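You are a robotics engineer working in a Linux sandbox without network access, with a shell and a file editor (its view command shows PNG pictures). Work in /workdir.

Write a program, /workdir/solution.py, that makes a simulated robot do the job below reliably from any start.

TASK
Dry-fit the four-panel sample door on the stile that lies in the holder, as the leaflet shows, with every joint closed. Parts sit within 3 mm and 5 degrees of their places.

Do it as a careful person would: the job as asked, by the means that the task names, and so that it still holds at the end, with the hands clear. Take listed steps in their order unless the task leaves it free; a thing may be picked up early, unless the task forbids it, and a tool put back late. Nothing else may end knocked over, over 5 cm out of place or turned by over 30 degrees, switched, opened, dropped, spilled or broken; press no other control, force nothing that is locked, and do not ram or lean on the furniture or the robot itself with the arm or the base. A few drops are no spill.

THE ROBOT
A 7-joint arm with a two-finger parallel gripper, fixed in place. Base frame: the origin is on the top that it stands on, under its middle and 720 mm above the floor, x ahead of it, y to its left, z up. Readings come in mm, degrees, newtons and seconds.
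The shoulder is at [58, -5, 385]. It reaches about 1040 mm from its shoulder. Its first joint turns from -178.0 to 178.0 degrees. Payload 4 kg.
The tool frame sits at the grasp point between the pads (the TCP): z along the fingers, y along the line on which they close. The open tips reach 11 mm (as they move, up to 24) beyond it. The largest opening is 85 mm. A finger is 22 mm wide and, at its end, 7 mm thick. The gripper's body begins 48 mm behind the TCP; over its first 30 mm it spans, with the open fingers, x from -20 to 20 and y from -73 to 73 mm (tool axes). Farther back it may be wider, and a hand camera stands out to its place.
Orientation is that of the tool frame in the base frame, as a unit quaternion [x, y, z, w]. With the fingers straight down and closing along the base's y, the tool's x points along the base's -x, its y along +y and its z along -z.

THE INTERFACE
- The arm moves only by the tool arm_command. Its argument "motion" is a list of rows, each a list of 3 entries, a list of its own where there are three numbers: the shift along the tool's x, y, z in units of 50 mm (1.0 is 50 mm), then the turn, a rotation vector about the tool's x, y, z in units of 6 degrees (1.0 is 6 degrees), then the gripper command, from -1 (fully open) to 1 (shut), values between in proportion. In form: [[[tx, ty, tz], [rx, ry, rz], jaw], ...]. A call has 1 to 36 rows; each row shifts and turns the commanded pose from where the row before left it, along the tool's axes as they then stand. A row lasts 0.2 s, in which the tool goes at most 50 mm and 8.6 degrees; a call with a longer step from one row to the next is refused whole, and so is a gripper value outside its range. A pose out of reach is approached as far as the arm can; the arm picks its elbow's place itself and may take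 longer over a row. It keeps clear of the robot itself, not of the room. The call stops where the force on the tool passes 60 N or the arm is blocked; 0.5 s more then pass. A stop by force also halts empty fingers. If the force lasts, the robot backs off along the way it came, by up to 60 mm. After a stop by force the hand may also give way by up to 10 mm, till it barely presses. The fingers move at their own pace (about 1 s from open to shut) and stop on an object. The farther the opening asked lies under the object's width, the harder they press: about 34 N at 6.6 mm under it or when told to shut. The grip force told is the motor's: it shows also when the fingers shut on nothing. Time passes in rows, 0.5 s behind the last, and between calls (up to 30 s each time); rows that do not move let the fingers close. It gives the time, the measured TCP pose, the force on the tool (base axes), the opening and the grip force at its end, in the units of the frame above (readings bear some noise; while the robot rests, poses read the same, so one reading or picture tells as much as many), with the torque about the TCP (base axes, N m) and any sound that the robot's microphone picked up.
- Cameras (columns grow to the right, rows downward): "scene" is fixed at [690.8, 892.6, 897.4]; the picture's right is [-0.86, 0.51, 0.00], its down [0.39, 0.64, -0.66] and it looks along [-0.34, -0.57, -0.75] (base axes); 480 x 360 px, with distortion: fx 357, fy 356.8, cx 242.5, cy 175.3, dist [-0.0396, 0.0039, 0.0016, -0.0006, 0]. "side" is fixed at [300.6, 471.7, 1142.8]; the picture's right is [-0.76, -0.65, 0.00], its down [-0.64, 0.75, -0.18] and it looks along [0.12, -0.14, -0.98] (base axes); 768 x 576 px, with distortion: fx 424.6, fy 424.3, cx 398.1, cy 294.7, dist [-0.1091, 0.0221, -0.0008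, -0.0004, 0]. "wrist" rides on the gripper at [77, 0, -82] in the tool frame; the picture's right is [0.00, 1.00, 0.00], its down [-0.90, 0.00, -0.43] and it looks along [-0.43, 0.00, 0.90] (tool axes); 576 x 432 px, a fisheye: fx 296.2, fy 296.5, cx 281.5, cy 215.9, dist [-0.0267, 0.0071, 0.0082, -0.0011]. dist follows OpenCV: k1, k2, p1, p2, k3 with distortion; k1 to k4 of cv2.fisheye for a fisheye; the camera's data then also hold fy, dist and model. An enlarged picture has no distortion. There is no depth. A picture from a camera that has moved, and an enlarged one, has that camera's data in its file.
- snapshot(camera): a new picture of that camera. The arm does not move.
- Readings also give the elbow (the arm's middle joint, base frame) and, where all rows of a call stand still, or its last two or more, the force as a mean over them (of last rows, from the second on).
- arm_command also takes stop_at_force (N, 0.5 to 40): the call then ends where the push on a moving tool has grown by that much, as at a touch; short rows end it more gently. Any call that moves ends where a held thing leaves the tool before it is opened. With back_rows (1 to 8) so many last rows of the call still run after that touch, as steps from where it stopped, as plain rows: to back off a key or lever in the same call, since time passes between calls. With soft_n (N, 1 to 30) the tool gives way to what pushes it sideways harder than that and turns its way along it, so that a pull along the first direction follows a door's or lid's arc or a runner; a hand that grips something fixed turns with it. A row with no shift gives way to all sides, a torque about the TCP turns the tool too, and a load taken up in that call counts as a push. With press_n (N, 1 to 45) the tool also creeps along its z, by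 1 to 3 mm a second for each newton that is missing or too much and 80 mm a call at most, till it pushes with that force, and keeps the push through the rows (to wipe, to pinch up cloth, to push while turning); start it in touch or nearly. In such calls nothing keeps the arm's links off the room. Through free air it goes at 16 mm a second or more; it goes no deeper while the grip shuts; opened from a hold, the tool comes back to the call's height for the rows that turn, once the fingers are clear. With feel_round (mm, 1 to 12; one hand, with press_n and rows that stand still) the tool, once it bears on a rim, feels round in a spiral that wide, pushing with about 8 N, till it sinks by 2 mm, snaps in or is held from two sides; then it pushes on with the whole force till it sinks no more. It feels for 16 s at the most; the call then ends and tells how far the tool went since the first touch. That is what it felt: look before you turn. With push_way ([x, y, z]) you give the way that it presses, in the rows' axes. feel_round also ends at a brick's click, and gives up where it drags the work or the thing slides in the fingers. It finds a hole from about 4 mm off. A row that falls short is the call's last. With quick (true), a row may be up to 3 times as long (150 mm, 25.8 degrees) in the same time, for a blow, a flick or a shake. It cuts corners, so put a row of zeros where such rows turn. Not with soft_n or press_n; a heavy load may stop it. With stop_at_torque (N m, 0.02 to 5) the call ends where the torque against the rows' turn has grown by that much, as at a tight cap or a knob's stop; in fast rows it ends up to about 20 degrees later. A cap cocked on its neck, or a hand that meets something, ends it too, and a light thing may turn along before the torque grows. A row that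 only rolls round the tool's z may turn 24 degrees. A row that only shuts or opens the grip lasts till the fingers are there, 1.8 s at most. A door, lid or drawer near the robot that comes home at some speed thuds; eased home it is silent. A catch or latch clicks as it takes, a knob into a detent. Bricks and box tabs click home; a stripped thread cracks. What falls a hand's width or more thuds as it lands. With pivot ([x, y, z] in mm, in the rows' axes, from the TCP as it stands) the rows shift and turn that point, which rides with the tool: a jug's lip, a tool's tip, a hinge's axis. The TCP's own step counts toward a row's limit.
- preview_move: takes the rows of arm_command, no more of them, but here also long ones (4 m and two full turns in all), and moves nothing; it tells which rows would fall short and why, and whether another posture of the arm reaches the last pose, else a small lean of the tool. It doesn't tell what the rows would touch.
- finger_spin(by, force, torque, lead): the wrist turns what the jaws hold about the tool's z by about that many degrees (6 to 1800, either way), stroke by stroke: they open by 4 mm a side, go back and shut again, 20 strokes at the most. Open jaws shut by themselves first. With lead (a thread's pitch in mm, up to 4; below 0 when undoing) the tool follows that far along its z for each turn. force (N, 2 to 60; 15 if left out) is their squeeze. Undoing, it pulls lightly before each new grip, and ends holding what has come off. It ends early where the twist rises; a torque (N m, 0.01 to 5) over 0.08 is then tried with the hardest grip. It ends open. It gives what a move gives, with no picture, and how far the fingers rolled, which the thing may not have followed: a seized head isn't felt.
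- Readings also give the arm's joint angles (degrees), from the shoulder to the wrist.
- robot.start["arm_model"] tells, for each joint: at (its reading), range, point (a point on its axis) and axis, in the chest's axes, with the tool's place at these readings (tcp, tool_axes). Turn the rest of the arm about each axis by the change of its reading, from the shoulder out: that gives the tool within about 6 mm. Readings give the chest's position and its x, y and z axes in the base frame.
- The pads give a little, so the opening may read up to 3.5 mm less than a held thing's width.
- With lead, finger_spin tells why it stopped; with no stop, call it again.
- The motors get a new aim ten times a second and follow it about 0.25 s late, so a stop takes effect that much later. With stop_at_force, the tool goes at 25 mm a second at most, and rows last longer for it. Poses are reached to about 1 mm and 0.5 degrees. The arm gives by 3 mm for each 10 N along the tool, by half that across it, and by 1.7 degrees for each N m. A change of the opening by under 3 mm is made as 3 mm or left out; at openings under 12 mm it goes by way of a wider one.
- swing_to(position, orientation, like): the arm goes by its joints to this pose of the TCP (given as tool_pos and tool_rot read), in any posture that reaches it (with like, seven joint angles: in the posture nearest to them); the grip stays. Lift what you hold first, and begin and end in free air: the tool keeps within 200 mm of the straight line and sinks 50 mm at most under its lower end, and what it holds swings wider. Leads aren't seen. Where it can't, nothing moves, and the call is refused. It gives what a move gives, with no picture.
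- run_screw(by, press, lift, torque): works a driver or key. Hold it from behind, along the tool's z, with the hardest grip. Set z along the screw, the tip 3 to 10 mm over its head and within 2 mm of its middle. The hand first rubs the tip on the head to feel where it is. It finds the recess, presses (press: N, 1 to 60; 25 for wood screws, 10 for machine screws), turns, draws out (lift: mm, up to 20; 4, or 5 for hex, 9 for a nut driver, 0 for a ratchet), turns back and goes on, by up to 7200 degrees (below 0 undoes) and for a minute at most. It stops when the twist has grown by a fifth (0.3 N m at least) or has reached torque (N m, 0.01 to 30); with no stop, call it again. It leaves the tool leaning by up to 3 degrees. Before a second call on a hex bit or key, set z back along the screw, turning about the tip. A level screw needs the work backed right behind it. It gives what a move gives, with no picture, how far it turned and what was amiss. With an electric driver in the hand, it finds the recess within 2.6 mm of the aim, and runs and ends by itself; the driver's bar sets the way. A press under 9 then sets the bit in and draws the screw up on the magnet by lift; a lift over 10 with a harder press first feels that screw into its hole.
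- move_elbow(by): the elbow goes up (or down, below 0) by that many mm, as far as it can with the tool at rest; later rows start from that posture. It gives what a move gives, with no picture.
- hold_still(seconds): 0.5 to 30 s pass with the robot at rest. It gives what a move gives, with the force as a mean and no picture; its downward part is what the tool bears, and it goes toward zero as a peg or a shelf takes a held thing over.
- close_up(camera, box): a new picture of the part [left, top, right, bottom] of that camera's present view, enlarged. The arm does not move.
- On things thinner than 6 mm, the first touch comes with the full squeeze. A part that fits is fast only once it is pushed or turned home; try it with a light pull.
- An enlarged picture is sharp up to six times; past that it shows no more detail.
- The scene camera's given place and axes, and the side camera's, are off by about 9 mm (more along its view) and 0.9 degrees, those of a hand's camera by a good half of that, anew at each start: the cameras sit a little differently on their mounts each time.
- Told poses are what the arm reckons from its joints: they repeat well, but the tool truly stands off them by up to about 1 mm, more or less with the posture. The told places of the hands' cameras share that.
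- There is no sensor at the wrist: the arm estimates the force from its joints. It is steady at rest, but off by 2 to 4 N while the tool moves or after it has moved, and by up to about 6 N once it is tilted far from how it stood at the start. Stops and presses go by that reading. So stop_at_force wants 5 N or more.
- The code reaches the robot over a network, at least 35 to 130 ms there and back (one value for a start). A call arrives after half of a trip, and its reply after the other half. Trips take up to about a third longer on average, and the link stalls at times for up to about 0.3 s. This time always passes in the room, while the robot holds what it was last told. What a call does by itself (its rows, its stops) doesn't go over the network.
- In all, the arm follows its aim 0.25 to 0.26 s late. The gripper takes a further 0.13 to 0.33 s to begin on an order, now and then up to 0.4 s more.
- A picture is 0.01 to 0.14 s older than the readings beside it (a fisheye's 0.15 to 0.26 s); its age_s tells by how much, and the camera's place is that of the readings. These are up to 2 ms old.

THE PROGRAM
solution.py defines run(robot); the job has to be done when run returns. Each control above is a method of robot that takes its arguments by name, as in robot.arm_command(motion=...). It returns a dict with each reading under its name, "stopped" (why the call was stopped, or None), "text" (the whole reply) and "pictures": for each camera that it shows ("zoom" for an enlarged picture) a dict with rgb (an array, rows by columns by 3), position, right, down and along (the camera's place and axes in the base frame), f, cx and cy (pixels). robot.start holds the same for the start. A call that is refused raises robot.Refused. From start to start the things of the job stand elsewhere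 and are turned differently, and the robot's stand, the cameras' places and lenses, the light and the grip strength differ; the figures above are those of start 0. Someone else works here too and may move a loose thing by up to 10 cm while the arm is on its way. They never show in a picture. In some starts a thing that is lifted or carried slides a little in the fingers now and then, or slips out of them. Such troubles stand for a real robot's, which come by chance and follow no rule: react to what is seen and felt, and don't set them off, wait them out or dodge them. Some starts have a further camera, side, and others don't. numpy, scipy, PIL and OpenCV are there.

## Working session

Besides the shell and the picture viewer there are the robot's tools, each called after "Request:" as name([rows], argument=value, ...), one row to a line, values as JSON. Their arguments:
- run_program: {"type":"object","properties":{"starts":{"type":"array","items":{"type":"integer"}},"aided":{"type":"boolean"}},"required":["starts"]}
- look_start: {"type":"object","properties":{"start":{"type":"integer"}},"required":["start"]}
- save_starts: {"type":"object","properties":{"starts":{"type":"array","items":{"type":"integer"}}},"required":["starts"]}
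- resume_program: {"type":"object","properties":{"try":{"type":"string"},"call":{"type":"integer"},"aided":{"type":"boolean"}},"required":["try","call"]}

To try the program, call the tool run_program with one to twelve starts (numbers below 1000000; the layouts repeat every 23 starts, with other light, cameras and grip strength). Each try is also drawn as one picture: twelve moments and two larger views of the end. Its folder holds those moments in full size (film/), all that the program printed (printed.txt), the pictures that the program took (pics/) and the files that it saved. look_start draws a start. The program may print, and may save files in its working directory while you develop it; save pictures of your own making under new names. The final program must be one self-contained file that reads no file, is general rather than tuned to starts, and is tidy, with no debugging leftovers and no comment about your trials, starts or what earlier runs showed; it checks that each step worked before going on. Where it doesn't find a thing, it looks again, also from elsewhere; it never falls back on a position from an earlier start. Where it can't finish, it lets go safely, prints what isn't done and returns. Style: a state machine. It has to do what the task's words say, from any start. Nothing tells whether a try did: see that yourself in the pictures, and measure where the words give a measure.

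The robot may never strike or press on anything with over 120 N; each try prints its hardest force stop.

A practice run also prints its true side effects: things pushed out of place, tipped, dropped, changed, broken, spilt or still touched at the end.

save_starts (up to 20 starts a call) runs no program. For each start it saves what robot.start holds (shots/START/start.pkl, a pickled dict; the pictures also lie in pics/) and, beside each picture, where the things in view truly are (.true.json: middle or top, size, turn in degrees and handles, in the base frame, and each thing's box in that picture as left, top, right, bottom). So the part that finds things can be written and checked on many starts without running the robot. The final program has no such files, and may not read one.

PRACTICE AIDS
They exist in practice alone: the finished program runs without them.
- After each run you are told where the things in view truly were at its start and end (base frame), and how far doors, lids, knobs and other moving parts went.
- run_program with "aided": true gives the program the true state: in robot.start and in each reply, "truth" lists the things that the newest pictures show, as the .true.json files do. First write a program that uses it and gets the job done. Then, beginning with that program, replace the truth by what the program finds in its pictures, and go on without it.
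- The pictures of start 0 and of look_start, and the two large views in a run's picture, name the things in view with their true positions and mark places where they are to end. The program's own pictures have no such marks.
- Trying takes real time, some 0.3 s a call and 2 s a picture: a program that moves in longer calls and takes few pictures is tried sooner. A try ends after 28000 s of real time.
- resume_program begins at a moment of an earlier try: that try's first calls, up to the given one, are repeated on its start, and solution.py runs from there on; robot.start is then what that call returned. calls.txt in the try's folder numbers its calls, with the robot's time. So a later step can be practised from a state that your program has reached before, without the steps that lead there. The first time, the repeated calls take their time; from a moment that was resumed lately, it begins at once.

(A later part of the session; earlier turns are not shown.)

Request:
run_program(starts=[127,116,0,11,134,125,138,140,141,142,146,147], aided=true)

```text
start 127: the program ran to its end; ended at 942 s after 513 calls; force stops 0; side effects: none; picture: runs/059_start127/film.png
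truly, at the start (base frame, mm): door stile middle [360.0, 143.0, 20.0], turned 87.0 degrees; wide door rail middle [152.0, -158.0, 104.0], turned 95.0 degrees; lock rail middle [351.0, -142.0, 104.0], turned 95.0 degrees; narrow door rail middle [252.0, -150.0, 104.0], turned 95.0 degrees; short raised panel middle [359.0, 631.0, 47.0], turned 107.0 degrees; short raised panel middle [244.0, 595.0, 47.0], turned 107.0 degrees; short muntin middle [434.0, 364.0, 15.0], turned 82.0 degrees; long raised panel middle [302.0, 613.0, 47.0], turned 107.0 degrees; long raised panel middle [187.0, 577.0, 47.0], turned 107.0 degrees; long muntin middle [441.0, 165.0, 15.0], turned 92.0 degrees; door stile middle [265.0, 220.0, 32.0], turned 90.0 degrees; leaflet middle [-49.0, 463.0, 133.0], turned 91.0 degrees; panel stand middle [273.0, 604.0, 10.0], turned 107.0 degrees
truly, at the end (base frame, mm): door stile middle [266.0, 220.0, 212.0], turned 90.0 degrees; wide door rail middle [266.0, 51.0, 122.0], turned 90.0 degrees; lock rail middle [265.0, 206.0, 122.0], turned 90.0 degrees; narrow door rail middle [265.0, 400.0, 122.0], turned 90.0 degrees; short raised panel middle [266.0, 131.0, 79.0], turned -90.0 degrees; short raised panel middle [266.0, 131.0, 164.0], turned 90.0 degrees; short muntin middle [266.0, 131.0, 122.0], turned 90.0 degrees; long raised panel middle [265.0, 306.0, 79.0], turned -90.0 degrees; long raised panel middle [265.0, 306.0, 164.0], turned -90.0 degrees; long muntin middle [265.0, 305.0, 122.0], turned 90.0 degrees; door stile middle [265.0, 220.0, 32.0], turned 90.0 degrees
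The door is fitted, with every joint closed.

start 116: the program ran to its end; ended at 979 s after 587 calls; force stops 0; side effects: none; picture: runs/059_start116/film.png
truly, at the start (base frame, mm): door stile middle [369.0, 289.0, 20.0], turned 91.0 degrees; wide door rail middle [181.0, -120.0, 104.0], turned 118.0 degrees; lock rail middle [357.0, -25.0, 104.0], turned 118.0 degrees; narrow door rail middle [269.0, -72.0, 104.0], turned 118.0 degrees; short raised panel middle [363.0, 677.0, 47.0], turned 113.0 degrees; short raised panel middle [253.0, 629.0, 47.0], turned 113.0 degrees; short muntin middle [423.0, 445.0, 15.0], turned 96.0 degrees; long raised panel middle [308.0, 653.0, 47.0], turned 113.0 degrees; long raised panel middle [198.0, 606.0, 47.0], turned 113.0 degrees; long muntin middle [431.0, 228.0, 15.0], turned 89.0 degrees; door stile middle [265.0, 270.0, 32.0], turned 90.0 degrees; leaflet middle [-27.0, 541.0, 133.0], turned 93.0 degrees; panel stand middle [280.0, 641.0, 10.0], turned 113.0 degrees
truly, at the end (base frame, mm): door stile middle [266.0, 271.0, 212.0], turned 90.0 degrees; wide door rail middle [266.0, 100.0, 122.0], turned 90.0 degrees; lock rail middle [265.0, 255.0, 122.0], turned 90.0 degrees; narrow door rail middle [265.0, 451.0, 122.0], turned 90.0 degrees; short raised panel middle [266.0, 180.0, 164.0], turned -90.0 degrees; short raised panel middle [265.0, 180.0, 79.0], turned -90.0 degrees; short muntin middle [266.0, 180.0, 122.0], turned 90.0 degrees; long raised panel middle [265.0, 355.0, 79.0], turned -90.0 degrees; long raised panel middle [265.0, 356.0, 164.0], turned -90.0 degrees; long muntin middle [265.0, 356.0, 122.0], turned 90.0 degrees; door stile middle [265.0, 270.0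, 32.0], turned 90.0 degrees
The door is fitted, with every joint closed.

start 0: the program ran to its end; ended at 974 s after 549 calls; force stops 0; side effects: none; picture: runs/059_start0/film.png
truly, at the start (base frame, mm): door stile middle [368.0, 292.0, 20.0], turned 93.0 degrees; wide door rail middle [223.0, -103.0, 104.0], turned 92.0 degrees; lock rail middle [423.0, -96.0, 104.0], turned 92.0 degrees; narrow door rail middle [323.0, -99.0, 104.0], turned 92.0 degrees; short raised panel middle [395.0, 632.0, 47.0], turned 101.0 degrees; short raised panel middle [277.0, 609.0, 47.0], turned 101.0 degrees; short muntin middle [433.0, 411.0, 15.0], turned 85.0 degrees; long raised panel middle [336.0, 621.0, 47.0], turned 101.0 degrees; long raised panel middle [218.0, 597.0, 47.0], turned 101.0 degrees; long muntin middle [428.0, 190.0, 15.0], turned 95.0 degrees; door stile middle [265.0, 270.0, 32.0], turned 90.0 degrees; rail block middle [323.0, -99.0, 17.0], turned 92.0 degrees
truly, at the end (base frame, mm): door stile middle [266.0, 271.0, 212.0], turned 90.0 degrees; wide door rail middle [265.0, 101.0, 122.0], turned 90.0 degrees; lock rail middle [265.0, 256.0, 122.0], turned 90.0 degrees; narrow door rail middle [265.0, 451.0, 122.0], turned 90.0 degrees; short raised panel middle [266.0, 181.0, 164.0], turned -90.0 degrees; short raised panel middle [265.0, 181.0, 79.0], turned -90.0 degrees; short muntin middle [266.0, 181.0, 122.0], turned 90.0 degrees; long raised panel middle [266.0, 356.0, 164.0], turned -90.0 degrees; long raised panel middle [265.0, 355.0, 79.0], turned 90.0 degrees; long muntin middle [266.0, 356.0, 122.0], turned 90.0 degrees; door stile middle [265.0, 270.0, 32.0], turned 90.0 degrees
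The door is fitted, with every joint closed.

start 11: the program ran to its end; ended at 925 s after 495 calls; force stops 0; side effects: none; picture: runs/059_start11/film.png
truly, at the start (base frame, mm): door stile middle [372.0, 302.0, 20.0], turned 91.0 degrees; wide door rail middle [167.0, -107.0, 104.0], turned 103.0 degrees; lock rail middle [362.0, -60.0, 104.0], turned 103.0 degrees; narrow door rail middle [265.0, -83.0, 104.0], turned 103.0 degrees; short raised panel middle [410.0, 648.0, 47.0], turned 92.0 degrees; short raised panel middle [290.0, 644.0, 47.0], turned 92.0 degrees; short muntin middle [421.0, 382.0, 15.0], turned 91.0 degrees; long raised panel middle [350.0, 646.0, 47.0], turned 92.0 degrees; long raised panel middle [230.0, 642.0, 47.0], turned 92.0 degrees; long muntin middle [438.0, 186.0, 15.0], turned 87.0 degrees; door stile middle [265.0, 270.0, 32.0], turned 90.0 degrees; leaflet middle [0.0, 608.0, 133.0], turned 91.0 degrees
truly, at the end (base frame, mm): door stile middle [265.0, 271.0, 212.0], turned 90.0 degrees; wide door rail middle [265.0, 101.0, 122.0], turned 90.0 degrees; lock rail middle [265.0, 256.0, 122.0], turned 90.0 degrees; narrow door rail middle [265.0, 451.0, 122.0], turned 90.0 degrees; short raised panel middle [265.0, 181.0, 79.0], turned -90.0 degrees; short raised panel middle [265.0, 181.0, 164.0], turned -90.0 degrees; short muntin middle [265.0, 180.0, 122.0], turned 90.0 degrees; long raised panel middle [265.0, 356.0, 79.0], turned -90.0 degrees; long raised panel middle [265.0, 356.0, 164.0], turned 90.0 degrees; long muntin middle [265.0, 357.0, 122.0], turned 90.0 degrees; door stile middle [265.0, 271.0, 32.0], turned 90.0 degrees
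The door is fitted, with every joint closed.

start 134: the program ran to its end; ended at 1946 s after 889 calls; force stops 0; side effects: none; picture: runs/059_start134/film.png
truly, at the start (base frame, mm): door stile middle [375.0, 299.0, 20.0], turned 90.0 degrees; wide door rail middle [217.0, -71.0, 104.0], turned 74.0 degrees; lock rail middle [410.0, -125.0, 104.0], turned 74.0 degrees; narrow door rail middle [314.0, -98.0, 104.0], turned 74.0 degrees; short raised panel middle [336.0, 639.0, 47.0], turned 91.0 degrees; short raised panel middle [216.0, 638.0, 47.0], turned 91.0 degrees; short muntin middle [426.0, 405.0, 15.0], turned 82.0 degrees; long raised panel middle [276.0, 639.0, 47.0], turned 91.0 degrees; long raised panel middle [156.0, 637.0, 47.0], turned 91.0 degrees; long muntin middle [428.0, 193.0, 15.0], turned 82.0 degrees; door stile middle [265.0, 270.0, 32.0], turned 90.0 degrees
truly, at the end (base frame, mm): door stile middle [265.0, 271.0, 212.0], turned 90.0 degrees; wide door rail middle [264.0, 101.0, 122.0], turned 90.0 degrees; lock rail middle [265.0, 256.0, 122.0], turned 90.0 degrees; narrow door rail middle [265.0, 451.0, 122.0], turned 90.0 degrees; short raised panel middle [265.0, 181.0, 79.0], turned -90.0 degrees; short raised panel middle [264.0, 181.0, 164.0], turned -90.0 degrees; short muntin middle [264.0, 181.0, 122.0], turned 90.0 degrees; long raised panel middle [265.0, 355.0, 79.0], turned -90.0 degrees; long raised panel middle [265.0, 356.0, 164.0], turned 90.0 degrees; long muntin middle [265.0, 356.0, 122.0], turned 90.0 degrees; door stile middle [265.0, 270.0, 32.0], turned 90.0 degrees
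CARRY: the arm stopped short: stopped in row 4: the held thing left the tool; the commanded pose is now the measured one
APPROACH: the arm stopped short: it could not follow
RECOVER: the arm stopped short: it could not follow
RECOVER: the arm stopped short: it could not follow
RECOVER: the arm stopped short: it could not follow
RECOVER: the arm stopped short: it could not follow
RECOVER: the arm stopped short: it could not follow
RECOVER: the arm stopped short: it could not follow
RECOVER: the arm stopped short: it could not follow
APPROACH: the arm stopped short: it could not follow
RECOVER: the arm stopped short: it could not follow
RECOVER: the arm stopped short: it could not follow
RECOVER: the arm stopped short: it could not follow
RECOVER: the arm stopped short: it could not follow
RECOVER: the arm stopped short: it could not follow
RECOVER: the arm stopped short: it could not follow
RECOVER: the arm stopped short: it could not follow
CARRY: the arm stopped short: stopped in row 18: the held thing left the tool; the commanded pose is now the measured one
ALIGN: the part slipped out
The door is fitted, with every joint closed.

start 125: the program ran to its end; ended at 1372 s after 708 calls; force stops 0; side effects: none; picture: runs/059_start125/film.png
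truly, at the start (base frame, mm): door stile middle [366.0, 314.0, 20.0], turned 88.0 degrees; wide door rail middle [205.0, -72.0, 104.0], turned 75.0 degrees; lock rail middle [398.0, -123.0, 104.0], turned 75.0 degrees; narrow door rail middle [302.0, -98.0, 104.0], turned 75.0 degrees; short raised panel middle [361.0, 657.0, 47.0], turned 86.0 degrees; short raised panel middle [242.0, 666.0, 47.0], turned 86.0 degrees; short muntin middle [431.0, 382.0, 15.0], turned 91.0 degrees; long raised panel middle [302.0, 661.0, 47.0], turned 86.0 degrees; long raised panel middle [182.0, 670.0, 47.0], turned 86.0 degrees; long muntin middle [428.0, 137.0, 15.0], turned 98.0 degrees; door stile middle [265.0, 270.0, 32.0], turned 90.0 degrees; leaflet middle [-61.0, 552.0, 133.0], turned 89.0 degrees
truly, at the end (base frame, mm): door stile middle [265.0, 271.0, 212.0], turned 90.0 degrees; wide door rail middle [265.0, 101.0, 122.0], turned 90.0 degrees; lock rail middle [265.0, 256.0, 122.0], turned 90.0 degrees; narrow door rail middle [265.0, 451.0, 122.0], turned 90.0 degrees; short raised panel middle [266.0, 181.0, 79.0], turned -90.0 degrees; short raised panel middle [265.0, 181.0, 164.0], turned -90.0 degrees; short muntin middle [265.0, 182.0, 122.0], turned 90.0 degrees; long raised panel middle [265.0, 356.0, 164.0], turned -90.0 degrees; long raised panel middle [265.0, 357.0, 79.0], turned -90.0 degrees; long muntin middle [265.0, 357.0, 122.0], turned 90.0 degrees; door stile middle [265.0, 271.0, 32.0], turned 90.0 degrees
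CARRY: the arm stopped short: stopped in row 5: the held thing left the tool; the commanded pose is now the measured one
GRASP: the arm stopped short: stopped in row 6: the held thing left the tool; the commanded pose is now the measured one
The door is fitted, with every joint closed.

start 138: the program ran to its end; ended at 931 s after 517 calls; force stops 0; side effects: none; picture: runs/059_start138/film.png
truly, at the start (base frame, mm): door stile middle [368.0, 292.0, 20.0], turned 93.0 degrees; wide door rail middle [223.0, -103.0, 104.0], turned 92.0 degrees; lock rail middle [423.0, -96.0, 104.0], turned 92.0 degrees; narrow door rail middle [323.0, -99.0, 104.0], turned 92.0 degrees; short raised panel middle [395.0, 632.0, 47.0], turned 101.0 degrees; short raised panel middle [277.0, 609.0, 47.0], turned 101.0 degrees; short muntin middle [433.0, 411.0, 15.0], turned 85.0 degrees; long raised panel middle [336.0, 621.0, 47.0], turned 101.0 degrees; long raised panel middle [218.0, 597.0, 47.0], turned 101.0 degrees; long muntin middle [428.0, 190.0, 15.0], turned 95.0 degrees; door stile middle [265.0, 270.0, 32.0], turned 90.0 degrees; leaflet middle [45.0, 552.0, 133.0], turned 97.0 degrees; panel stand middle [306.0, 615.0, 10.0], turned 101.0 degrees
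truly, at the end (base frame, mm): door stile middle [265.0, 270.0, 212.0], turned 90.0 degrees; wide door rail middle [265.0, 100.0, 122.0], turned 90.0 degrees; lock rail middle [265.0, 255.0, 122.0], turned 90.0 degrees; narrow door rail middle [265.0, 450.0, 122.0], turned 90.0 degrees; short raised panel middle [265.0, 180.0, 164.0], turned -90.0 degrees; short raised panel middle [265.0, 180.0, 79.0], turned -90.0 degrees; short muntin middle [265.0, 180.0, 122.0], turned 90.0 degrees; long raised panel middle [265.0, 354.0, 164.0], turned -90.0 degrees; long raised panel middle [265.0, 355.0, 79.0], turned 90.0 degrees; long muntin middle [265.0, 355.0, 122.0], turned 90.0 degrees; door stile middle [265.0, 270.0, 32.0], turned 90.0 degrees
The door is fitted, with every joint closed.

start 140: the program ran to its end; ended at 930 s after 506 calls; force stops 0; side effects: none; picture: runs/059_start140/film.png
truly, at the start (base frame, mm): door stile middle [365.0, -146.0, 20.0], turned 47.0 degrees; wide door rail middle [-55.0, -218.0, 104.0], turned 53.0 degrees; lock rail middle [105.0, -338.0, 104.0], turned 53.0 degrees; narrow door rail middle [25.0, -278.0, 104.0], turned 53.0 degrees; short raised panel middle [684.0, 148.0, 47.0], turned 61.0 degrees; short raised panel middle [579.0, 206.0, 47.0], turned 61.0 degrees; short muntin middle [537.0, -76.0, 15.0], turned 43.0 degrees; long raised panel middle [631.0, 177.0, 47.0], turned 61.0 degrees; long raised panel middle [526.0, 235.0, 47.0], turned 61.0 degrees; long muntin middle [341.0, -262.0, 15.0], turned 49.0 degrees; door stile middle [308.0, -67.0, 32.0], turned 45.0 degrees
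truly, at the end (base frame, mm): door stile middle [308.0, -67.0, 212.0], turned 45.0 degrees; wide door rail middle [188.0, -188.0, 122.0], turned 45.0 degrees; lock rail middle [297.0, -78.0, 122.0], turned 45.0 degrees; narrow door rail middle [436.0, 60.0, 122.0], turned 45.0 degrees; short raised panel middle [245.0, -131.0, 164.0], turned -135.0 degrees; short raised panel middle [244.0, -131.0, 79.0], turned 45.0 degrees; short muntin middle [244.0, -131.0, 122.0], turned 45.0 degrees; long raised panel middle [368.0, -7.0, 164.0], turned 45.0 degrees; long raised panel middle [368.0, -7.0, 79.0], turned 45.0 degrees; long muntin middle [368.0, -7.0, 122.0], turned -135.0 degrees; door stile middle [308.0, -67.0, 32.0], turned 45.0 degrees
The door is fitted, with every joint closed.

start 141: the program ran to its end; ended at 909 s after 500 calls; force stops 0; side effects: none; picture: runs/059_start141/film.png
truly, at the start (base frame, mm): door stile middle [349.0, 273.0, 20.0], turned 91.0 degrees; wide door rail middle [186.0, -90.0, 104.0], turned 84.0 degrees; lock rail middle [385.0, -110.0, 104.0], turned 84.0 degrees; narrow door rail middle [285.0, -100.0, 104.0], turned 84.0 degrees; short raised panel middle [372.0, 652.0, 47.0], turned 104.0 degrees; short raised panel middle [255.0, 623.0, 47.0], turned 104.0 degrees; short muntin middle [413.0, 388.0, 15.0], turned 92.0 degrees; long raised panel middle [313.0, 638.0, 47.0], turned 104.0 degrees; long raised panel middle [197.0, 608.0, 47.0], turned 104.0 degrees; long muntin middle [422.0, 146.0, 15.0], turned 89.0 degrees; door stile middle [265.0, 270.0, 32.0], turned 90.0 degrees; panel stand middle [284.0, 630.0, 10.0], turned 104.0 degrees; leaflet middle [11.0, 597.0, 133.0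], turned 81.0 degrees
truly, at the end (base frame, mm): door stile middle [265.0, 271.0, 212.0], turned 90.0 degrees; wide door rail middle [265.0, 101.0, 122.0], turned 90.0 degrees; lock rail middle [265.0, 256.0, 122.0], turned 90.0 degrees; narrow door rail middle [265.0, 450.0, 122.0], turned 90.0 degrees; short raised panel middle [265.0, 180.0, 164.0], turned -90.0 degrees; short raised panel middle [265.0, 181.0, 79.0], turned -90.0 degrees; short muntin middle [265.0, 180.0, 122.0], turned 90.0 degrees; long raised panel middle [265.0, 356.0, 164.0], turned -90.0 degrees; long raised panel middle [265.0, 355.0, 79.0], turned -90.0 degrees; long muntin middle [265.0, 356.0, 122.0], turned 90.0 degrees; door stile middle [265.0, 270.0, 32.0], turned 90.0 degrees
The door is fitted, with every joint closed.

start 142: the program ran to its end; ended at 902 s after 498 calls; force stops 0; side effects: none; picture: runs/059_start142/film.png
truly, at the start (base frame, mm): door stile middle [367.0, 257.0, 20.0], turned 88.0 degrees; wide door rail middle [178.0, -50.0, 104.0], turned 68.0 degrees; lock rail middle [364.0, -125.0, 104.0], turned 68.0 degrees; narrow door rail middle [271.0, -88.0, 104.0], turned 68.0 degrees; short raised panel middle [355.0, 624.0, 47.0], turned 82.0 degrees; short raised panel middle [237.0, 641.0, 47.0], turned 82.0 degrees; short muntin middle [448.0, 425.0, 15.0], turned 88.0 degrees; long raised panel middle [296.0, 633.0, 47.0], turned 82.0 degrees; long raised panel middle [177.0, 650.0, 47.0], turned 82.0 degrees; long muntin middle [438.0, 151.0, 15.0], turned 87.0 degrees; door stile middle [265.0, 270.0, 32.0], turned 90.0 degrees
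truly, at the end (base frame, mm): door stile middle [266.0, 270.0, 212.0], turned 90.0 degrees; wide door rail middle [266.0, 100.0, 122.0], turned 90.0 degrees; lock rail middle [265.0, 255.0, 122.0], turned 90.0 degrees; narrow door rail middle [265.0, 450.0, 122.0], turned 90.0 degrees; short raised panel middle [266.0, 180.0, 164.0], turned -90.0 degrees; short raised panel middle [265.0, 180.0, 79.0], turned -90.0 degrees; short muntin middle [265.0, 179.0, 122.0], turned 90.0 degrees; long raised panel middle [265.0, 356.0, 79.0], turned -90.0 degrees; long raised panel middle [265.0, 355.0, 164.0], turned 90.0 degrees; long muntin middle [265.0, 355.0, 122.0], turned 90.0 degrees; door stile middle [265.0, 269.0, 32.0], turned 90.0 degrees
The door is fitted, with every joint closed.

start 146: the program ran to its end; ended at 896 s after 503 calls; force stops 0; side effects: none; picture: runs/059_start146/film.png
truly, at the start (base frame, mm): door stile middle [357.0, 260.0, 20.0], turned 89.0 degrees; wide door rail middle [189.0, -48.0, 104.0], turned 91.0 degrees; lock rail middle [389.0, -45.0, 104.0], turned 91.0 degrees; narrow door rail middle [289.0, -46.0, 104.0], turned 91.0 degrees; short raised panel middle [346.0, 654.0, 47.0], turned 87.0 degrees; short raised panel middle [226.0, 661.0, 47.0], turned 87.0 degrees; short muntin middle [429.0, 420.0, 15.0], turned 74.0 degrees; long raised panel middle [286.0, 658.0, 47.0], turned 87.0 degrees; long raised panel middle [166.0, 665.0, 47.0], turned 87.0 degrees; long muntin middle [430.0, 237.0, 15.0], turned 93.0 degrees; door stile middle [265.0, 270.0, 32.0], turned 90.0 degrees; leaflet middle [17.0, 509.0, 133.0], turned 89.0 degrees; panel stand middle [256.0, 659.0, 10.0], turned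 87.0 degrees
truly, at the end (base frame, mm): door stile middle [266.0, 271.0, 212.0], turned 90.0 degrees; wide door rail middle [266.0, 100.0, 122.0], turned 90.0 degrees; lock rail middle [265.0, 255.0, 122.0], turned 90.0 degrees; narrow door rail middle [265.0, 451.0, 122.0], turned 90.0 degrees; short raised panel middle [266.0, 181.0, 164.0], turned -90.0 degrees; short raised panel middle [266.0, 180.0, 79.0], turned -90.0 degrees; short muntin middle [266.0, 181.0, 122.0], turned 90.0 degrees; long raised panel middle [265.0, 355.0, 164.0], turned -90.0 degrees; long raised panel middle [265.0, 356.0, 79.0], turned -90.0 degrees; long muntin middle [265.0, 356.0, 122.0], turned 90.0 degrees; door stile middle [265.0, 270.0, 32.0], turned 90.0 degrees
The door is fitted, with every joint closed.

start 147: the program ran to its end; ended at 923 s after 530 calls; force stops 0; side effects: none; picture: runs/059_start147/film.png
truly, at the start (base frame, mm): door stile middle [363.0, 268.0, 20.0], turned 94.0 degrees; wide door rail middle [171.0, -198.0, 104.0], turned 117.0 degrees; lock rail middle [350.0, -107.0, 104.0], turned 117.0 degrees; narrow door rail middle [261.0, -153.0, 104.0], turned 117.0 degrees; short raised panel middle [394.0, 585.0, 47.0], turned 78.0 degrees; short raised panel middle [277.0, 611.0, 47.0], turned 78.0 degrees; short muntin middle [427.0, 344.0, 15.0], turned 92.0 degrees; long raised panel middle [335.0, 598.0, 47.0], turned 78.0 degrees; long raised panel middle [218.0, 623.0, 47.0], turned 78.0 degrees; long muntin middle [424.0, 153.0, 15.0], turned 86.0 degrees; door stile middle [265.0, 220.0, 32.0], turned 90.0 degrees; panel stand middle [306.0, 604.0, 10.0], turned 78.0 degrees
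truly, at the end (base frame, mm): door stile middle [265.0, 220.0, 212.0], turned 90.0 degrees; wide door rail middle [265.0, 50.0, 122.0], turned 90.0 degrees; lock rail middle [265.0, 205.0, 122.0], turned 90.0 degrees; narrow door rail middle [265.0, 400.0, 122.0], turned 90.0 degrees; short raised panel middle [265.0, 129.0, 164.0], turned -90.0 degrees; short raised panel middle [265.0, 130.0, 79.0], turned -90.0 degrees; short muntin middle [265.0, 129.0, 122.0], turned 90.0 degrees; long raised panel middle [265.0, 305.0, 164.0], turned 90.0 degrees; long raised panel middle [265.0, 304.0, 79.0], turned -90.0 degrees; long muntin middle [265.0, 305.0, 122.0], turned 90.0 degrees; door stile middle [265.0, 220.0, 32.0], turned 90.0 degrees
The door is fitted, with every joint closed.
```

```bash
cd /workdir && grep -v "^   fit\|^   in hand\|steer\|^place\|^slots\|^leg" runs/059_start134/log.txt | awk '/left the tool/{f=1} f' | cut -c1-250 | head -120
```

```text
SHORT [-11.  135.3  16.    5.8   0.3  10.7] [-1.   0.1  0.9] stopped in row 4: the held thing left the tool; the commanded pose is now the measured one
TROUBLE Trouble('the arm stopped short: stopped in row 4: the held thing left the tool; the commanded pose is now the measured one')
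== RECOVER wide rail (step 2) 271.4 [-13.3, 25.3, -2.1, 125.2, 0.4, 57.2, -1.6]
== SURVEY wide rail (step 2) 279.2 [-13.4, 10.8, -2.1, 114.8, -0.1, 82.1, -1.2]
swing [   1.78    2.33    0.    114.14   25.53   77.97 -124.75] [3.3, 2.4, 1.8, 114.1, 25.5, 77.9, -124.3] None [-0.5   0.23  0.45 -0.2   0.1  -0.09]
swing [ -4.37   1.9    0.   114.59 -25.44  78.07 125.01] [-6.1, 2.0, -1.5, 114.4, -25.4, 78.3, 125.0] None [-0.02  0.26 -0.32  0.06  0.12  0.16]
swing [ 47.64   2.49   0.   102.21  -0.    73.3    0.12] [37.3, 2.8, -10.3, 101.9, 0.3, 73.3, 0.4] None [ 0.15  0.64  0.23  0.25 -0.01 -0.3 ]
survey #39
[('wide rail (step 2)', None), ('short panel (step 3)', [335.2, 639.9, 45.2, 1.3, 0.9, 90.5]), ('long panel (step 3)', [155.3, 637.7, 48.8, 0.7, 0.4, 90.6]), ('short muntin (step 4)', [424.9, 405.4, 13.6, 0.1, 0.1, 82.1]), ('long muntin (step 4)', [4
== HUNT wide rail (step 2) 319.9 [64.2, 47.1, -16.4, 37.9, 13.3, 84.2, -5.1]
hull [1.51]
swing [   7.53    4.43    0.    118.41   16.89   67.27 -127.81] [13.0, 4.1, 6.2, 118.6, 16.4, 67.0, -126.6] None [-0.16  0.05 -0.05  0.05 -0.27 -0.22]
swing [-22.41   6.69   0.   113.18   0.    63.13   0.08] [-21.7, 6.6, 1.2, 113.2, -0.3, 63.1, 0.8] None [-0.39  0.09  0.21  0.1  -0.06 -0.07]
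swing [-52.11   4.53   0.   118.3  -16.91  67.26 127.74] [-46.0, 4.4, 6.7, 118.3, -17.2, 67.7, 128.3] None [ 0.14 -0.25 -0.17  0.19  0.03  0.32]
hunt wide rail (step 2) [298. -98.  46.  70. -79. -87.] #40
hull [7.81 7.42 7.38]
fallen [(0.98, 994), (0.56, 677), (0.98, 992), (0.44, 1101), (0.98, 992), (0.39, 1311), (0.98, 994), (0.57, 678), (0.98, 994), (0.56, 680), (0.98, 992), (0.44, 1582)]
found [ 296.5 -100.2   45.9   59.2  -83.   -82.6] 0.9816381956738297 [1.   0.96 0.95 0.94 1.   1.  ] #41
groove -1.3729436130152206
== CHOOSE wide rail (step 2) 360.6 [-52.0, 6.6, 0.3, 121.3, -17.5, 62.3, 129.9]
== APPROACH wide rail (step 2) 360.6 [-52.0, 6.6, 0.3, 121.3, -17.5, 62.3, 129.9]
plan 21.8 [  -0.   -9.   63. -107. -107.  -34.] 0 60.0 open 84.0 aside 0 short 0 seat [265.  99. 122.  -0.   0.  90.] tilts 54.8829466061489 35.001418839079705
swing [-20.54  41.57   0.    75.4    1.8  113.89   1.68] [-20.0, 41.5, 1.0, 75.5, 1.8, 113.8, 2.4] None [ 0.25 -0.16  0.36 -0.23 -0.06 -0.09]
groove -9.958722520293108
== CHOOSE wide rail (step 2) 383.4 [-19.9, 65.5, 1.6, 77.4, 0.6, 92.0, 2.0]
== APPROACH wide rail (step 2) 383.4 [-19.9, 65.5, 1.6, 77.4, 0.6, 92.0, 2.0]
plan 34.3 [  0.  11.  33.  91. -91.  52.] 0 60.0 open 84.0 aside 0 short 0.0 spot [ 333. -299.   13.   69.   69.   69.] tilts 29.77748148718265 29.99999999999998
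groove 7.974978413113481
== GRASP wide rail (step 2) 389.4 [-21.2, 45.3, 0.0, 107.4, 1.6, 57.2, 0.9]
opening 60.0 force [-0.55  0.47  2.26] off [-0.06 -0.03 -0.74  0.08  0.16  0.11]
== CARRY wide rail (step 2) 401.0 [-21.4, 50.5, 0.1, 107.5, 1.5, 51.7, 1.3]
== ALIGN wide rail (step 2) 404.0 [-31.3, 63.0, 3.2, 83.5, 15.2, 60.1, 22.6]
== ENTER wide rail (step 2) 405.8 [-31.3, 64.3, 3.3, 82.9, 15.1, 59.5, 22.5]
== LOWER wide rail (step 2) 405.8 [-31.3, 64.3, 3.3, 82.9, 15.1, 59.5, 22.5]
seated at [ 0.69 -0.08  0.38  0.06 -0.34 -0.2 ] [-0.4  1.4  2.7] stopped in row 4: the force on the tool changed by as much as was asked; the commanded pose now lies on the row's line, as far along as the tool got
== RELEASE wide rail (step 2) 407.3 [-31.1, 65.6, 3.3, 82.5, 15.1, 58.6, 22.1]
== CHOOSE wide rail (step 2) 412.4 [-31.2, 58.8, 3.2, 84.2, 14.9, 63.5, 23.5]
== APPROACH wide rail (step 2) 412.4 [-31.2, 58.8, 3.2, 84.2, 14.9, 63.5, 23.5]
plan 21.2 [   0.   -8.   40. -112.  112.   28.] 0 60.0 open 84.0 aside 0 short 0 seat [265.  99. 122.  -0.   0.  90.] tilts 61.935116119031626 28.001419490948496
swing [-97.75  23.38   0.   131.42 -70.59  67.97 152.55] [-96.6, 23.1, 1.7, 131.6, -70.6, 68.6, 152.8] None [-0.08 -0.2  -0.32 -0.02 -0.09 -0.13]
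elbow 5.400290029225403 [-84.4, 32.4, 18.1, 134.3, -76.5, 74.3, -112.8] None [ 0.04  0.23 -0.16  0.01 -0.11 -0.05]
SHORT [153.1  -2.3 -82.4  -0.2  -0.3  -5.6] [ 4.  -2.5  1.8] None
TROUBLE Trouble('the arm stopped short: it could not follow')
== RECOVER wide rail (step 2) 436.4 [-52.0, 58.4, 71.4, 136.3, -79.3, 117.2, -175.5]
SHORT [-57.7  -6.3  30.4  -0.2   0.2  -0.3] [ 4.6 -2.8  0.7] None
TROUBLE Trouble('the arm stopped short: it could not follow')
== RECOVER wide rail (step 2) 441.9 [-52.2, 57.0, 72.1, 136.5, -78.1, 117.2, -175.4]
SHORT [-49.9  -6.3  25.9   0.3   0.4  -0.6] [ 4.3 -1.7 -0.1] None
TROUBLE Trouble('the arm stopped short: it could not follow')
== RECOVER wide rail (step 2) 447.2 [-52.2, 55.6, 72.9, 136.3, -76.5, 117.3, -175.4]
SHORT [-43.6  -4.9  22.7   0.1   0.1   0.1] [ 4.4 -1.9  0.1] None
TROUBLE Trouble('the arm stopped short: it could not follow')
== RECOVER wide rail (step 2) 452.7 [-51.9, 54.2, 73.9, 136.7, -75.5, 117.1, -175.8]
SHORT [-34.3  -5.4  17.4  -0.3  -0.   -0.4] [ 2.8 -2.6  0.1] None
TROUBLE Trouble('the arm stopped short: it could not follow')
== RECOVER wide rail (step 2) 458.2 [-51.8, 52.3, 75.1, 137.3, -73.9, 116.8, -175.5]
SHORT [-26.4  -4.3  12.5   0.    0.    0. ] [ 3.7 -1.7  0.1] None
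TROUBLE Trouble('the arm stopped short: it could not follow')
== RECOVER wide rail (step 2) 463.7 [-51.6, 50.6, 76.2, 137.6, -72.4, 116.7, -175.7]
SHORT [-20.2  -4.4   9.5   0.    0.   -0. ] [ 3.8 -3.   0.2] None
TROUBLE Trouble('the arm stopped short: it could not follow')
== RECOVER wide rail (step 2) 469.0 [-51.4, 49.9, 77.6, 137.7, -71.2, 117.5, -175.4]
SHORT [-14.6  -2.5   6.5   0.    0.    0. ] [ 3.5 -2.5 -0.2] None
TROUBLE Trouble('the arm stopped short: it could not follow')
== RECOVER wide rail (step 2) 474.3 [-51.5, 48.8, 78.3, 138.0, -70.3, 117.5, -175.4]
swing [-102.57   23.53    0.    136.4   -70.46   69.68  167.76] [-102.7, 23.6, 0.1, 136.4, -70.2, 69.8, 167.5] None [-0.01 -0.33  0.11  0.23  0.01  0.28]
== SURVEY wide rail (step 2) 497.8 [-102.7, 23.6, 0.1, 136.4, -70.2, 69.8, 167.5]
swing [ 29.25  -5.49   0.   121.64 -23.53  80.79 130.25] [26.2, -5.6, -2.5, 121.6, -23.5, 81.0, 130.5] None [ 0.28  0.03  0.07 -0.08 -0.22  0.17]
swing [ 69.77   4.09   0.   100.48  -1.59  74.15  50.51] [67.0, 4.1, -2.8, 100.5, -1.4, 74.0, 50.4] None [ 0.56 -0.3   0.14 -0.13  0.06  0.01]
survey #47
still there wide rail (step 2) 0.85 541
[('wide rail (step 2)', [332.6, -298.2, 13.3, -69.1, -69.3, 68.9]), ('short panel (step 3)', [334.9, 639.9, 44.5, 1.4, 1.0, 90.6]), ('long panel (step 3)', [154.1, 637.1, 45.5, 0.5, -0.0, 90.6]), ('short muntin (step 4)', [424.7, 404.3, 14.0, 0.2, 0.
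== CHOOSE wide rail (step 2) 519.4 [82.0, 30.4, 3.3, 63.7, -1.6, 84.1, 1.5]
== APPROACH wide rail (step 2) 519.4 [82.0, 30.4, 3.3, 63.7, -1.6, 84.1, 1.5]
plan 21.2 [   0.   -8.   40. -112.  112.   28.] 0 60.0 open 84.0 aside 0 short 0 seat [265.  99. 122.  -0.   0.  90.] tilts 61.935116119031626 28.001419490948496
swing [-97.75  23.44   0.   131.44 -70.62  67.95 152.63] [-96.7, 23.7, 1.6, 131.4, -70.6, 68.9, 153.2] None [-0.49 -0.2   0.46  0.23  0.17 -0.11]
elbow 4.7083877393604325 [-80.8, 32.3, 23.0, 134.3, -76.5, 76.8, -113.0] None [-0.17  0.19 -0.45  0.12 -0.19  0.13]
SHORT [152.9  -1.7 -82.1  -0.3  -0.3  -5.5] [ 2.2 -2.5  0.9] None
TROUBLE Trouble('the arm stopped short: it could not follow')
== RECOVER wide rail (step 2) 553.4 [-51.9, 58.6, 71.6, 136.3, -79.5, 117.4, -175.7]
SHORT [-55.4  -6.3  28.6  -0.1   0.1  -0.1] [ 3.5 -1.9 -0.1] None
TROUBLE Trouble('the arm stopped short: it could not follow')
== RECOVER wide rail (step 2) 558.9 [-52.1, 56.6, 72.7, 136.6, -77.6, 117.3, -175.7]
SHORT [-47.7  -5.4  25.3  -0.1  -0.   -0.1] [ 4.9 -2.8  0. ] None
TROUBLE Trouble('the arm stopped short: it could not follow')
== RECOVER wide rail (step 2) 564.3 [-51.7, 55.0, 73.8, 136.7, -76.2, 117.0, -175.7]
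SHORT [-43.8  -5.2  22.7  -0.1  -0.    0.1] [ 4.1 -2.5  0.8] None
TROUBLE Trouble('the arm stopped short: it could not follow')
== RECOVER wide rail (step 2) 569.9 [-51.9, 54.2, 74.2, 136.9, -75.5, 117.1, -175.4]
SHORT [-38.6  -4.6  20.2  -0.    0.   -0. ] [ 3.8 -2.3  0.8] None
TROUBLE Trouble('the arm stopped short: it could not follow')
== RECOVER wide rail (step 2) 575.1 [-51.6, 53.2, 75.0, 137.0, -74.6, 116.9, -175.8]
SHORT [-29.5  -5.   14.2  -0.2   0.2  -0.2] [ 4.1 -1.8  0.7] None
TROUBLE Trouble('the arm stopped short: it could not follow')
== RECOVER wide rail (step 2) 580.6 [-51.8, 51.4, 75.9, 137.6, -73.1, 116.9, -175.4]
SHORT [-23.5  -4.6  12.2  -0.2   0.3  -0.2] [ 4.5 -2.3  0.3] None
TROUBLE Trouble('the arm stopped short: it could not follow')
== RECOVER wide rail (step 2) 585.9 [-51.8, 50.3, 76.5, 138.0, -72.1, 116.9, -175.2]
SHORT [-17.6  -3.    8.1  -0.2   0.4  -0.4] [ 3.3 -2.4 -0.4] None
TROUBLE Trouble('the arm stopped short: it could not follow')
== RECOVER wide rail (step 2) 591.2 [-51.6, 49.6, 77.8, 138.1, -71.0, 117.6, -175.1]
swing [-102.35   23.52    0.    136.37  -70.57   69.2   167.15] [-100.2, 23.2, 3.0, 136.4, -70.4, 70.3, 167.2] None [-0.02  0.2  -0.18  0.01 -0.16  0.  ]
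== SURVEY wide rail (step 2) 614.7 [-100.2, 23.2, 3.0, 136.4, -70.4, 70.3, 167.2]
swing [-5.37  3.84  0.   98.61  0.02 85.55  0.11] [-12.5, 4.3, -7.2, 98.2, 0.4, 85.8, 0.0] None [-0.    0.4   0.27  0.2  -0.28  0.02]
swing [28.07  4.62  0.   99.9  -0.   73.48  0.11] [21.8, 4.8, -6.8, 99.8, 0.7, 73.4, -0.6] None [-0.01 -0.83  0.12 -0.06  0.11  0.05]
survey #48
still there wide rail (step 2) 1.0 536
[('wide rail (step 2)', [332.6, -298.2, 13.3, -69.1, -69.3, 68.9]), ('short panel (step 3)', [334.7, 640.4, 45.4, 0.4, -0.2, 90.5]), ('long panel (step 3)', [274.9, 639.7, 46.1, 0.3, -0.6, 90.7]), ('short muntin (step 4)', [425.4, 405.1, 14.0, 0.0, -
== CHOOSE wide rail (step 2) 636.4 [50.6, 33.4, -12.5, 62.8, 7.9, 72.8, -4.8]
== APPROACH wide rail (step 2) 636.4 [50.6, 33.4, -12.5, 62.8, 7.9, 72.8, -4.8]
plan 22.0 [   0.   -8.   64. -112.  112.   28.] 0 60.0 open 84.0 aside 0 short 0 seat [265.  99. 122.  -0.   0.  90.] tilts 61.935116119031626 28.001419490948496
swing [-102.23   23.69    0.    130.71  -66.67   69.91  152.89] [-100.3, 23.6, 2.7, 130.9, -67.0, 70.9, 153.6] None [-0.21  0.47 -0.03 -0.14  0.07  0.07]
elbow 4.140248262194291 [-87.9, 31.8, 19.4, 133.5, -72.1, 76.2, -21.3] None [ 0.02  0.42 -0.03 -0.09 -0.05 -0.15]
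elbow 8.936556320675095 [-87.9, 32.4, 19.4, 133.5, -72.4, 76.2, -110.9] None [ 0.27  0.49 -0.23 -0.09 -0.1   0.06]
elbow 52.13445043512991 [-94.2, 67.9, 10.3, 127.7, -87.9, 70.2, -161.4] None [ 0.05  0.56 -0.4  -0.06 -0.16  0.1 ]
groove 5.826577811315156
== GRASP wide rail (step 2) 674.1 [-94.2, 67.9, 10.3, 127.7, -87.9, 70.2, -161.4]
opening 60.0 force [ 3.05 -1.55  1.81] off [ 0.41  0.32  0.02  0.02 -0.06 -0.24]
== CARRY wide rail (step 2) 685.3 [-93.9, 74.8, 9.7, 124.7, -90.9, 70.4, -158.1]
elbow 6.817935189521336 [1.1, 28.6, -20.0, 117.0, 0.1, 62.5, -21.0] None [-0.01 -0.18  0.34 -0.01 -0.06  0.14]
```

```bash
cd /workdir && python3 - <<'E'
import re,glob
for f in sorted(glob.glob('runs/059*/log.txt')):
    out=[]
    for l in open(f):
        if l.startswith('leg'):
            q,e=[eval(x) for x in re.findall(r'\[.*?\]',l)]
            if e[0]<118 and e[1]>45 and e[2]>735: out.append((l.split()[1][0],[round(x) for x in e],round(q[2])))
    print(f[5:-8],out)
E
grep "== CARRY.*panel\|== ALIGN.*panel\|^elbow" runs/059_start127/log.txt runs/059_start116/log.txt | cut -c1-170
```

```text
059_start0 [('F', [93, 59, 800], -1), ('F', [91, 49, 802], -2), ('T', [84, 81, 797], 34)]
059_start11 [('F', [91, 47, 802], -5), ('T', [84, 79, 797], 34), ('T', [117, 59, 798], 3)]
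059_start116 [('F', [92, 51, 801], -3), ('T', [95, 144, 779], 26), ('T', [83, 68, 800], 30), ('T', [112, 55, 799], 4)]
059_start125 [('F', [93, 46, 802], -4), ('F', [93, 52, 801], -3), ('F', [112, 158, 771], -3), ('T', [86, 80, 797], 33), ('T', [88, 177, 766], 32), ('F', [112, 172, 765], -3), ('F', [78, 216, 745], 12)]
059_start127 [('T', [79, 48, 802], 39)]
059_start134 [('F', [106, 67, 798], -1), ('F', [94, 52, 801], -3), ('F', [95, 211, 747], 3), ('T', [80, 69, 800], 33), ('F', [95, 208, 749], 3), ('F', [93, 121, 786], 1), ('T', [95, 96, 793], 29), ('T', [82, 54, 802], 29), ('T', [92, 141, 780], 2), ('T', [91, 103, 792], 8), ('T', [79, 79, 798], 24), ('T', [101, 99, 792], 23)]
059_start138 [('F', [105, 62, 799], -2), ('F', [91, 51, 801], -1), ('T', [86, 75, 798], 32)]
059_start140 []
059_start141 [('F', [88, 45, 802], -1), ('T', [82, 73, 799], 34)]
059_start142 [('F', [92, 50, 801], -4), ('T', [83, 72, 799], 31), ('T', [85, 54, 801], 27)]
059_start146 [('F', [101, 69, 798], -1), ('F', [91, 47, 802], -3), ('T', [116, 173, 764], 11), ('T', [81, 74, 799], 34), ('T', [81, 176, 766], 33)]
059_start147 [('T', [104, 208, 748], 15)]
runs/059_start127/log.txt:== CARRY short panel (step 3) 314.9 [55.6, 66.7, -15.2, 52.9, 3.9, 50.4, 44.5]
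runs/059_start127/log.txt:elbow 2.1885160301528686 [68.5, 20.6, 22.5, 106.5, -6.7, 60.3, -69.4] None [-0.22 -0.06  0.41  0.11 -0.45  0.04]
runs/059_start127/log.txt:== ALIGN short panel (step 3) 326.9 [75.9, 6.5, 38.6, 126.0, 8.5, 59.6, -132.4]
runs/059_start127/log.txt:== CARRY long panel (step 3) 398.3 [50.6, 60.2, -18.7, 78.8, -16.3, 23.1, 64.1]
runs/059_start127/log.txt:elbow 20.068524907973256 [74.6, 32.6, 19.6, 83.1, -6.8, 77.5, -82.1] None [ 0.59 -0.41 -0.57 -0.19  0.04 -0.3 ]
runs/059_start127/log.txt:elbow 16.60179635837096 [79.7, 32.4, 24.7, 94.3, 3.2, 81.4, -146.4] None [-0.31 -0.02  0.22  0.02  0.05 -0.43]
runs/059_start127/log.txt:== ALIGN long panel (step 3) 412.3 [79.7, 32.4, 24.7, 94.3, 3.2, 81.4, -146.4]
runs/059_start127/log.txt:== CARRY short panel (step 5) 643.5 [75.4, 69.2, -1.9, 43.8, 8.3, 77.3, 28.5]
runs/059_start127/log.txt:== ALIGN short panel (step 5) 649.6 [50.1, 5.1, 5.9, 125.2, 10.5, 57.3, 39.4]
runs/059_start127/log.txt:== ALIGN short panel (step 5) 667.5 [49.1, 5.4, 5.1, 124.8, 10.0, 57.4, 39.9]
runs/059_start127/log.txt:== CARRY long panel (step 5) 731.5 [76.7, 54.3, 0.4, 77.7, -0.3, 47.5, -148.9]
runs/059_start127/log.txt:elbow 13.994105235967595 [49.9, 25.3, -20.4, 98.0, 9.5, 58.7, -32.5] None [-0.41  0.19  0.11 -0.11  0.21  0.24]
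runs/059_start127/log.txt:elbow 6.591335902473588 [37.8, 19.1, -24.2, 106.5, 8.3, 56.8, 24.5] None [-0.32 -0.78  0.22 -0.11  0.15  0.17]
runs/059_start127/log.txt:== ALIGN long panel (step 5) 743.6 [37.8, 19.1, -24.2, 106.5, 8.3, 56.8, 24.5]
runs/059_start116/log.txt:== CARRY short panel (step 3) 306.2 [62.7, 61.1, -15.1, 66.5, 4.0, 42.1, 41.6]
runs/059_start116/log.txt:elbow 2.871422419671603 [78.8, 20.2, 25.8, 105.3, -7.0, 62.5, -76.4] None [-0.29  0.22  0.25 -0.19 -0.32  0.1 ]
runs/059_start116/log.txt:== ALIGN short panel (step 3) 318.5 [75.9, 9.3, 29.9, 121.9, 7.4, 60.5, -140.4]
runs/059_start116/log.txt:== CARRY long panel (step 3) 400.5 [53.3, 64.7, -17.7, 66.3, -15.0, 33.0, 66.2]
runs/059_start116/log.txt:elbow 14.980136455052502 [77.3, 37.9, 21.6, 74.2, -9.2, 82.2, -83.6] None [ 0.06 -0.11  0.39  0.08 -0.   -0.07]
runs/059_start116/log.txt:elbow 23.96850823094121 [79.1, 36.4, 19.3, 85.8, 3.7, 85.5, -151.9] None [-0.3   0.06  0.78 -0.09 -0.16  0.21]
runs/059_start116/log.txt:== ALIGN long panel (step 3) 414.8 [79.1, 36.4, 19.3, 85.8, 3.7, 85.5, -151.9]
runs/059_start116/log.txt:== ALIGN long panel (step 3) 429.9 [78.7, 36.2, 19.6, 86.5, 3.5, 84.7, -151.1]
runs/059_start116/log.txt:== ALIGN long panel (step 3) 442.8 [77.9, 33.4, 19.5, 89.3, 2.6, 81.4, -150.0]
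runs/059_start116/log.txt:== ALIGN long panel (step 3) 462.5 [77.3, 31.2, 19.3, 91.8, 1.6, 78.2, -149.1]
runs/059_start116/log.txt:== ALIGN long panel (step 3) 477.9 [76.7, 27.9, 19.3, 95.7, 0.9, 73.5, -148.4]
runs/059_start116/log.txt:elbow 1.5875381471747687 [72.3, 33.4, 19.3, 71.0, -1.7, 89.7, -144.5] None [ 1.2   0.28 -0.22 -0.02 -0.32  0.16]
runs/059_start116/log.txt:== CARRY short panel (step 5) 730.2 [59.9, 68.9, 0.3, 44.1, -11.8, 60.4, -121.4]
runs/059_start116/log.txt:== ALIGN short panel (step 5) 738.9 [26.9, 16.2, -33.3, 113.9, 17.1, 64.7, 20.8]
runs/059_start116/log.txt:== CARRY long panel (step 5) 803.2 [76.3, 58.1, -0.2, 68.6, 0.4, 53.3, -143.5]
runs/059_start116/log.txt:elbow 8.035683505037014 [59.1, 33.8, -17.6, 82.9, 10.5, 65.0, -64.6] None [-0.78 -0.44  0.32 -0.04  0.31  0.56]
runs/059_start116/log.txt:elbow 13.224936338040266 [42.7, 24.1, -24.9, 99.3, 10.6, 59.2, 18.5] None [ 0.02 -0.79  0.07 -0.2   0.09  0.4 ]
runs/059_start116/log.txt:== ALIGN long panel (step 5) 813.6 [42.7, 24.1, -24.9, 99.3, 10.6, 59.2, 18.5]
```

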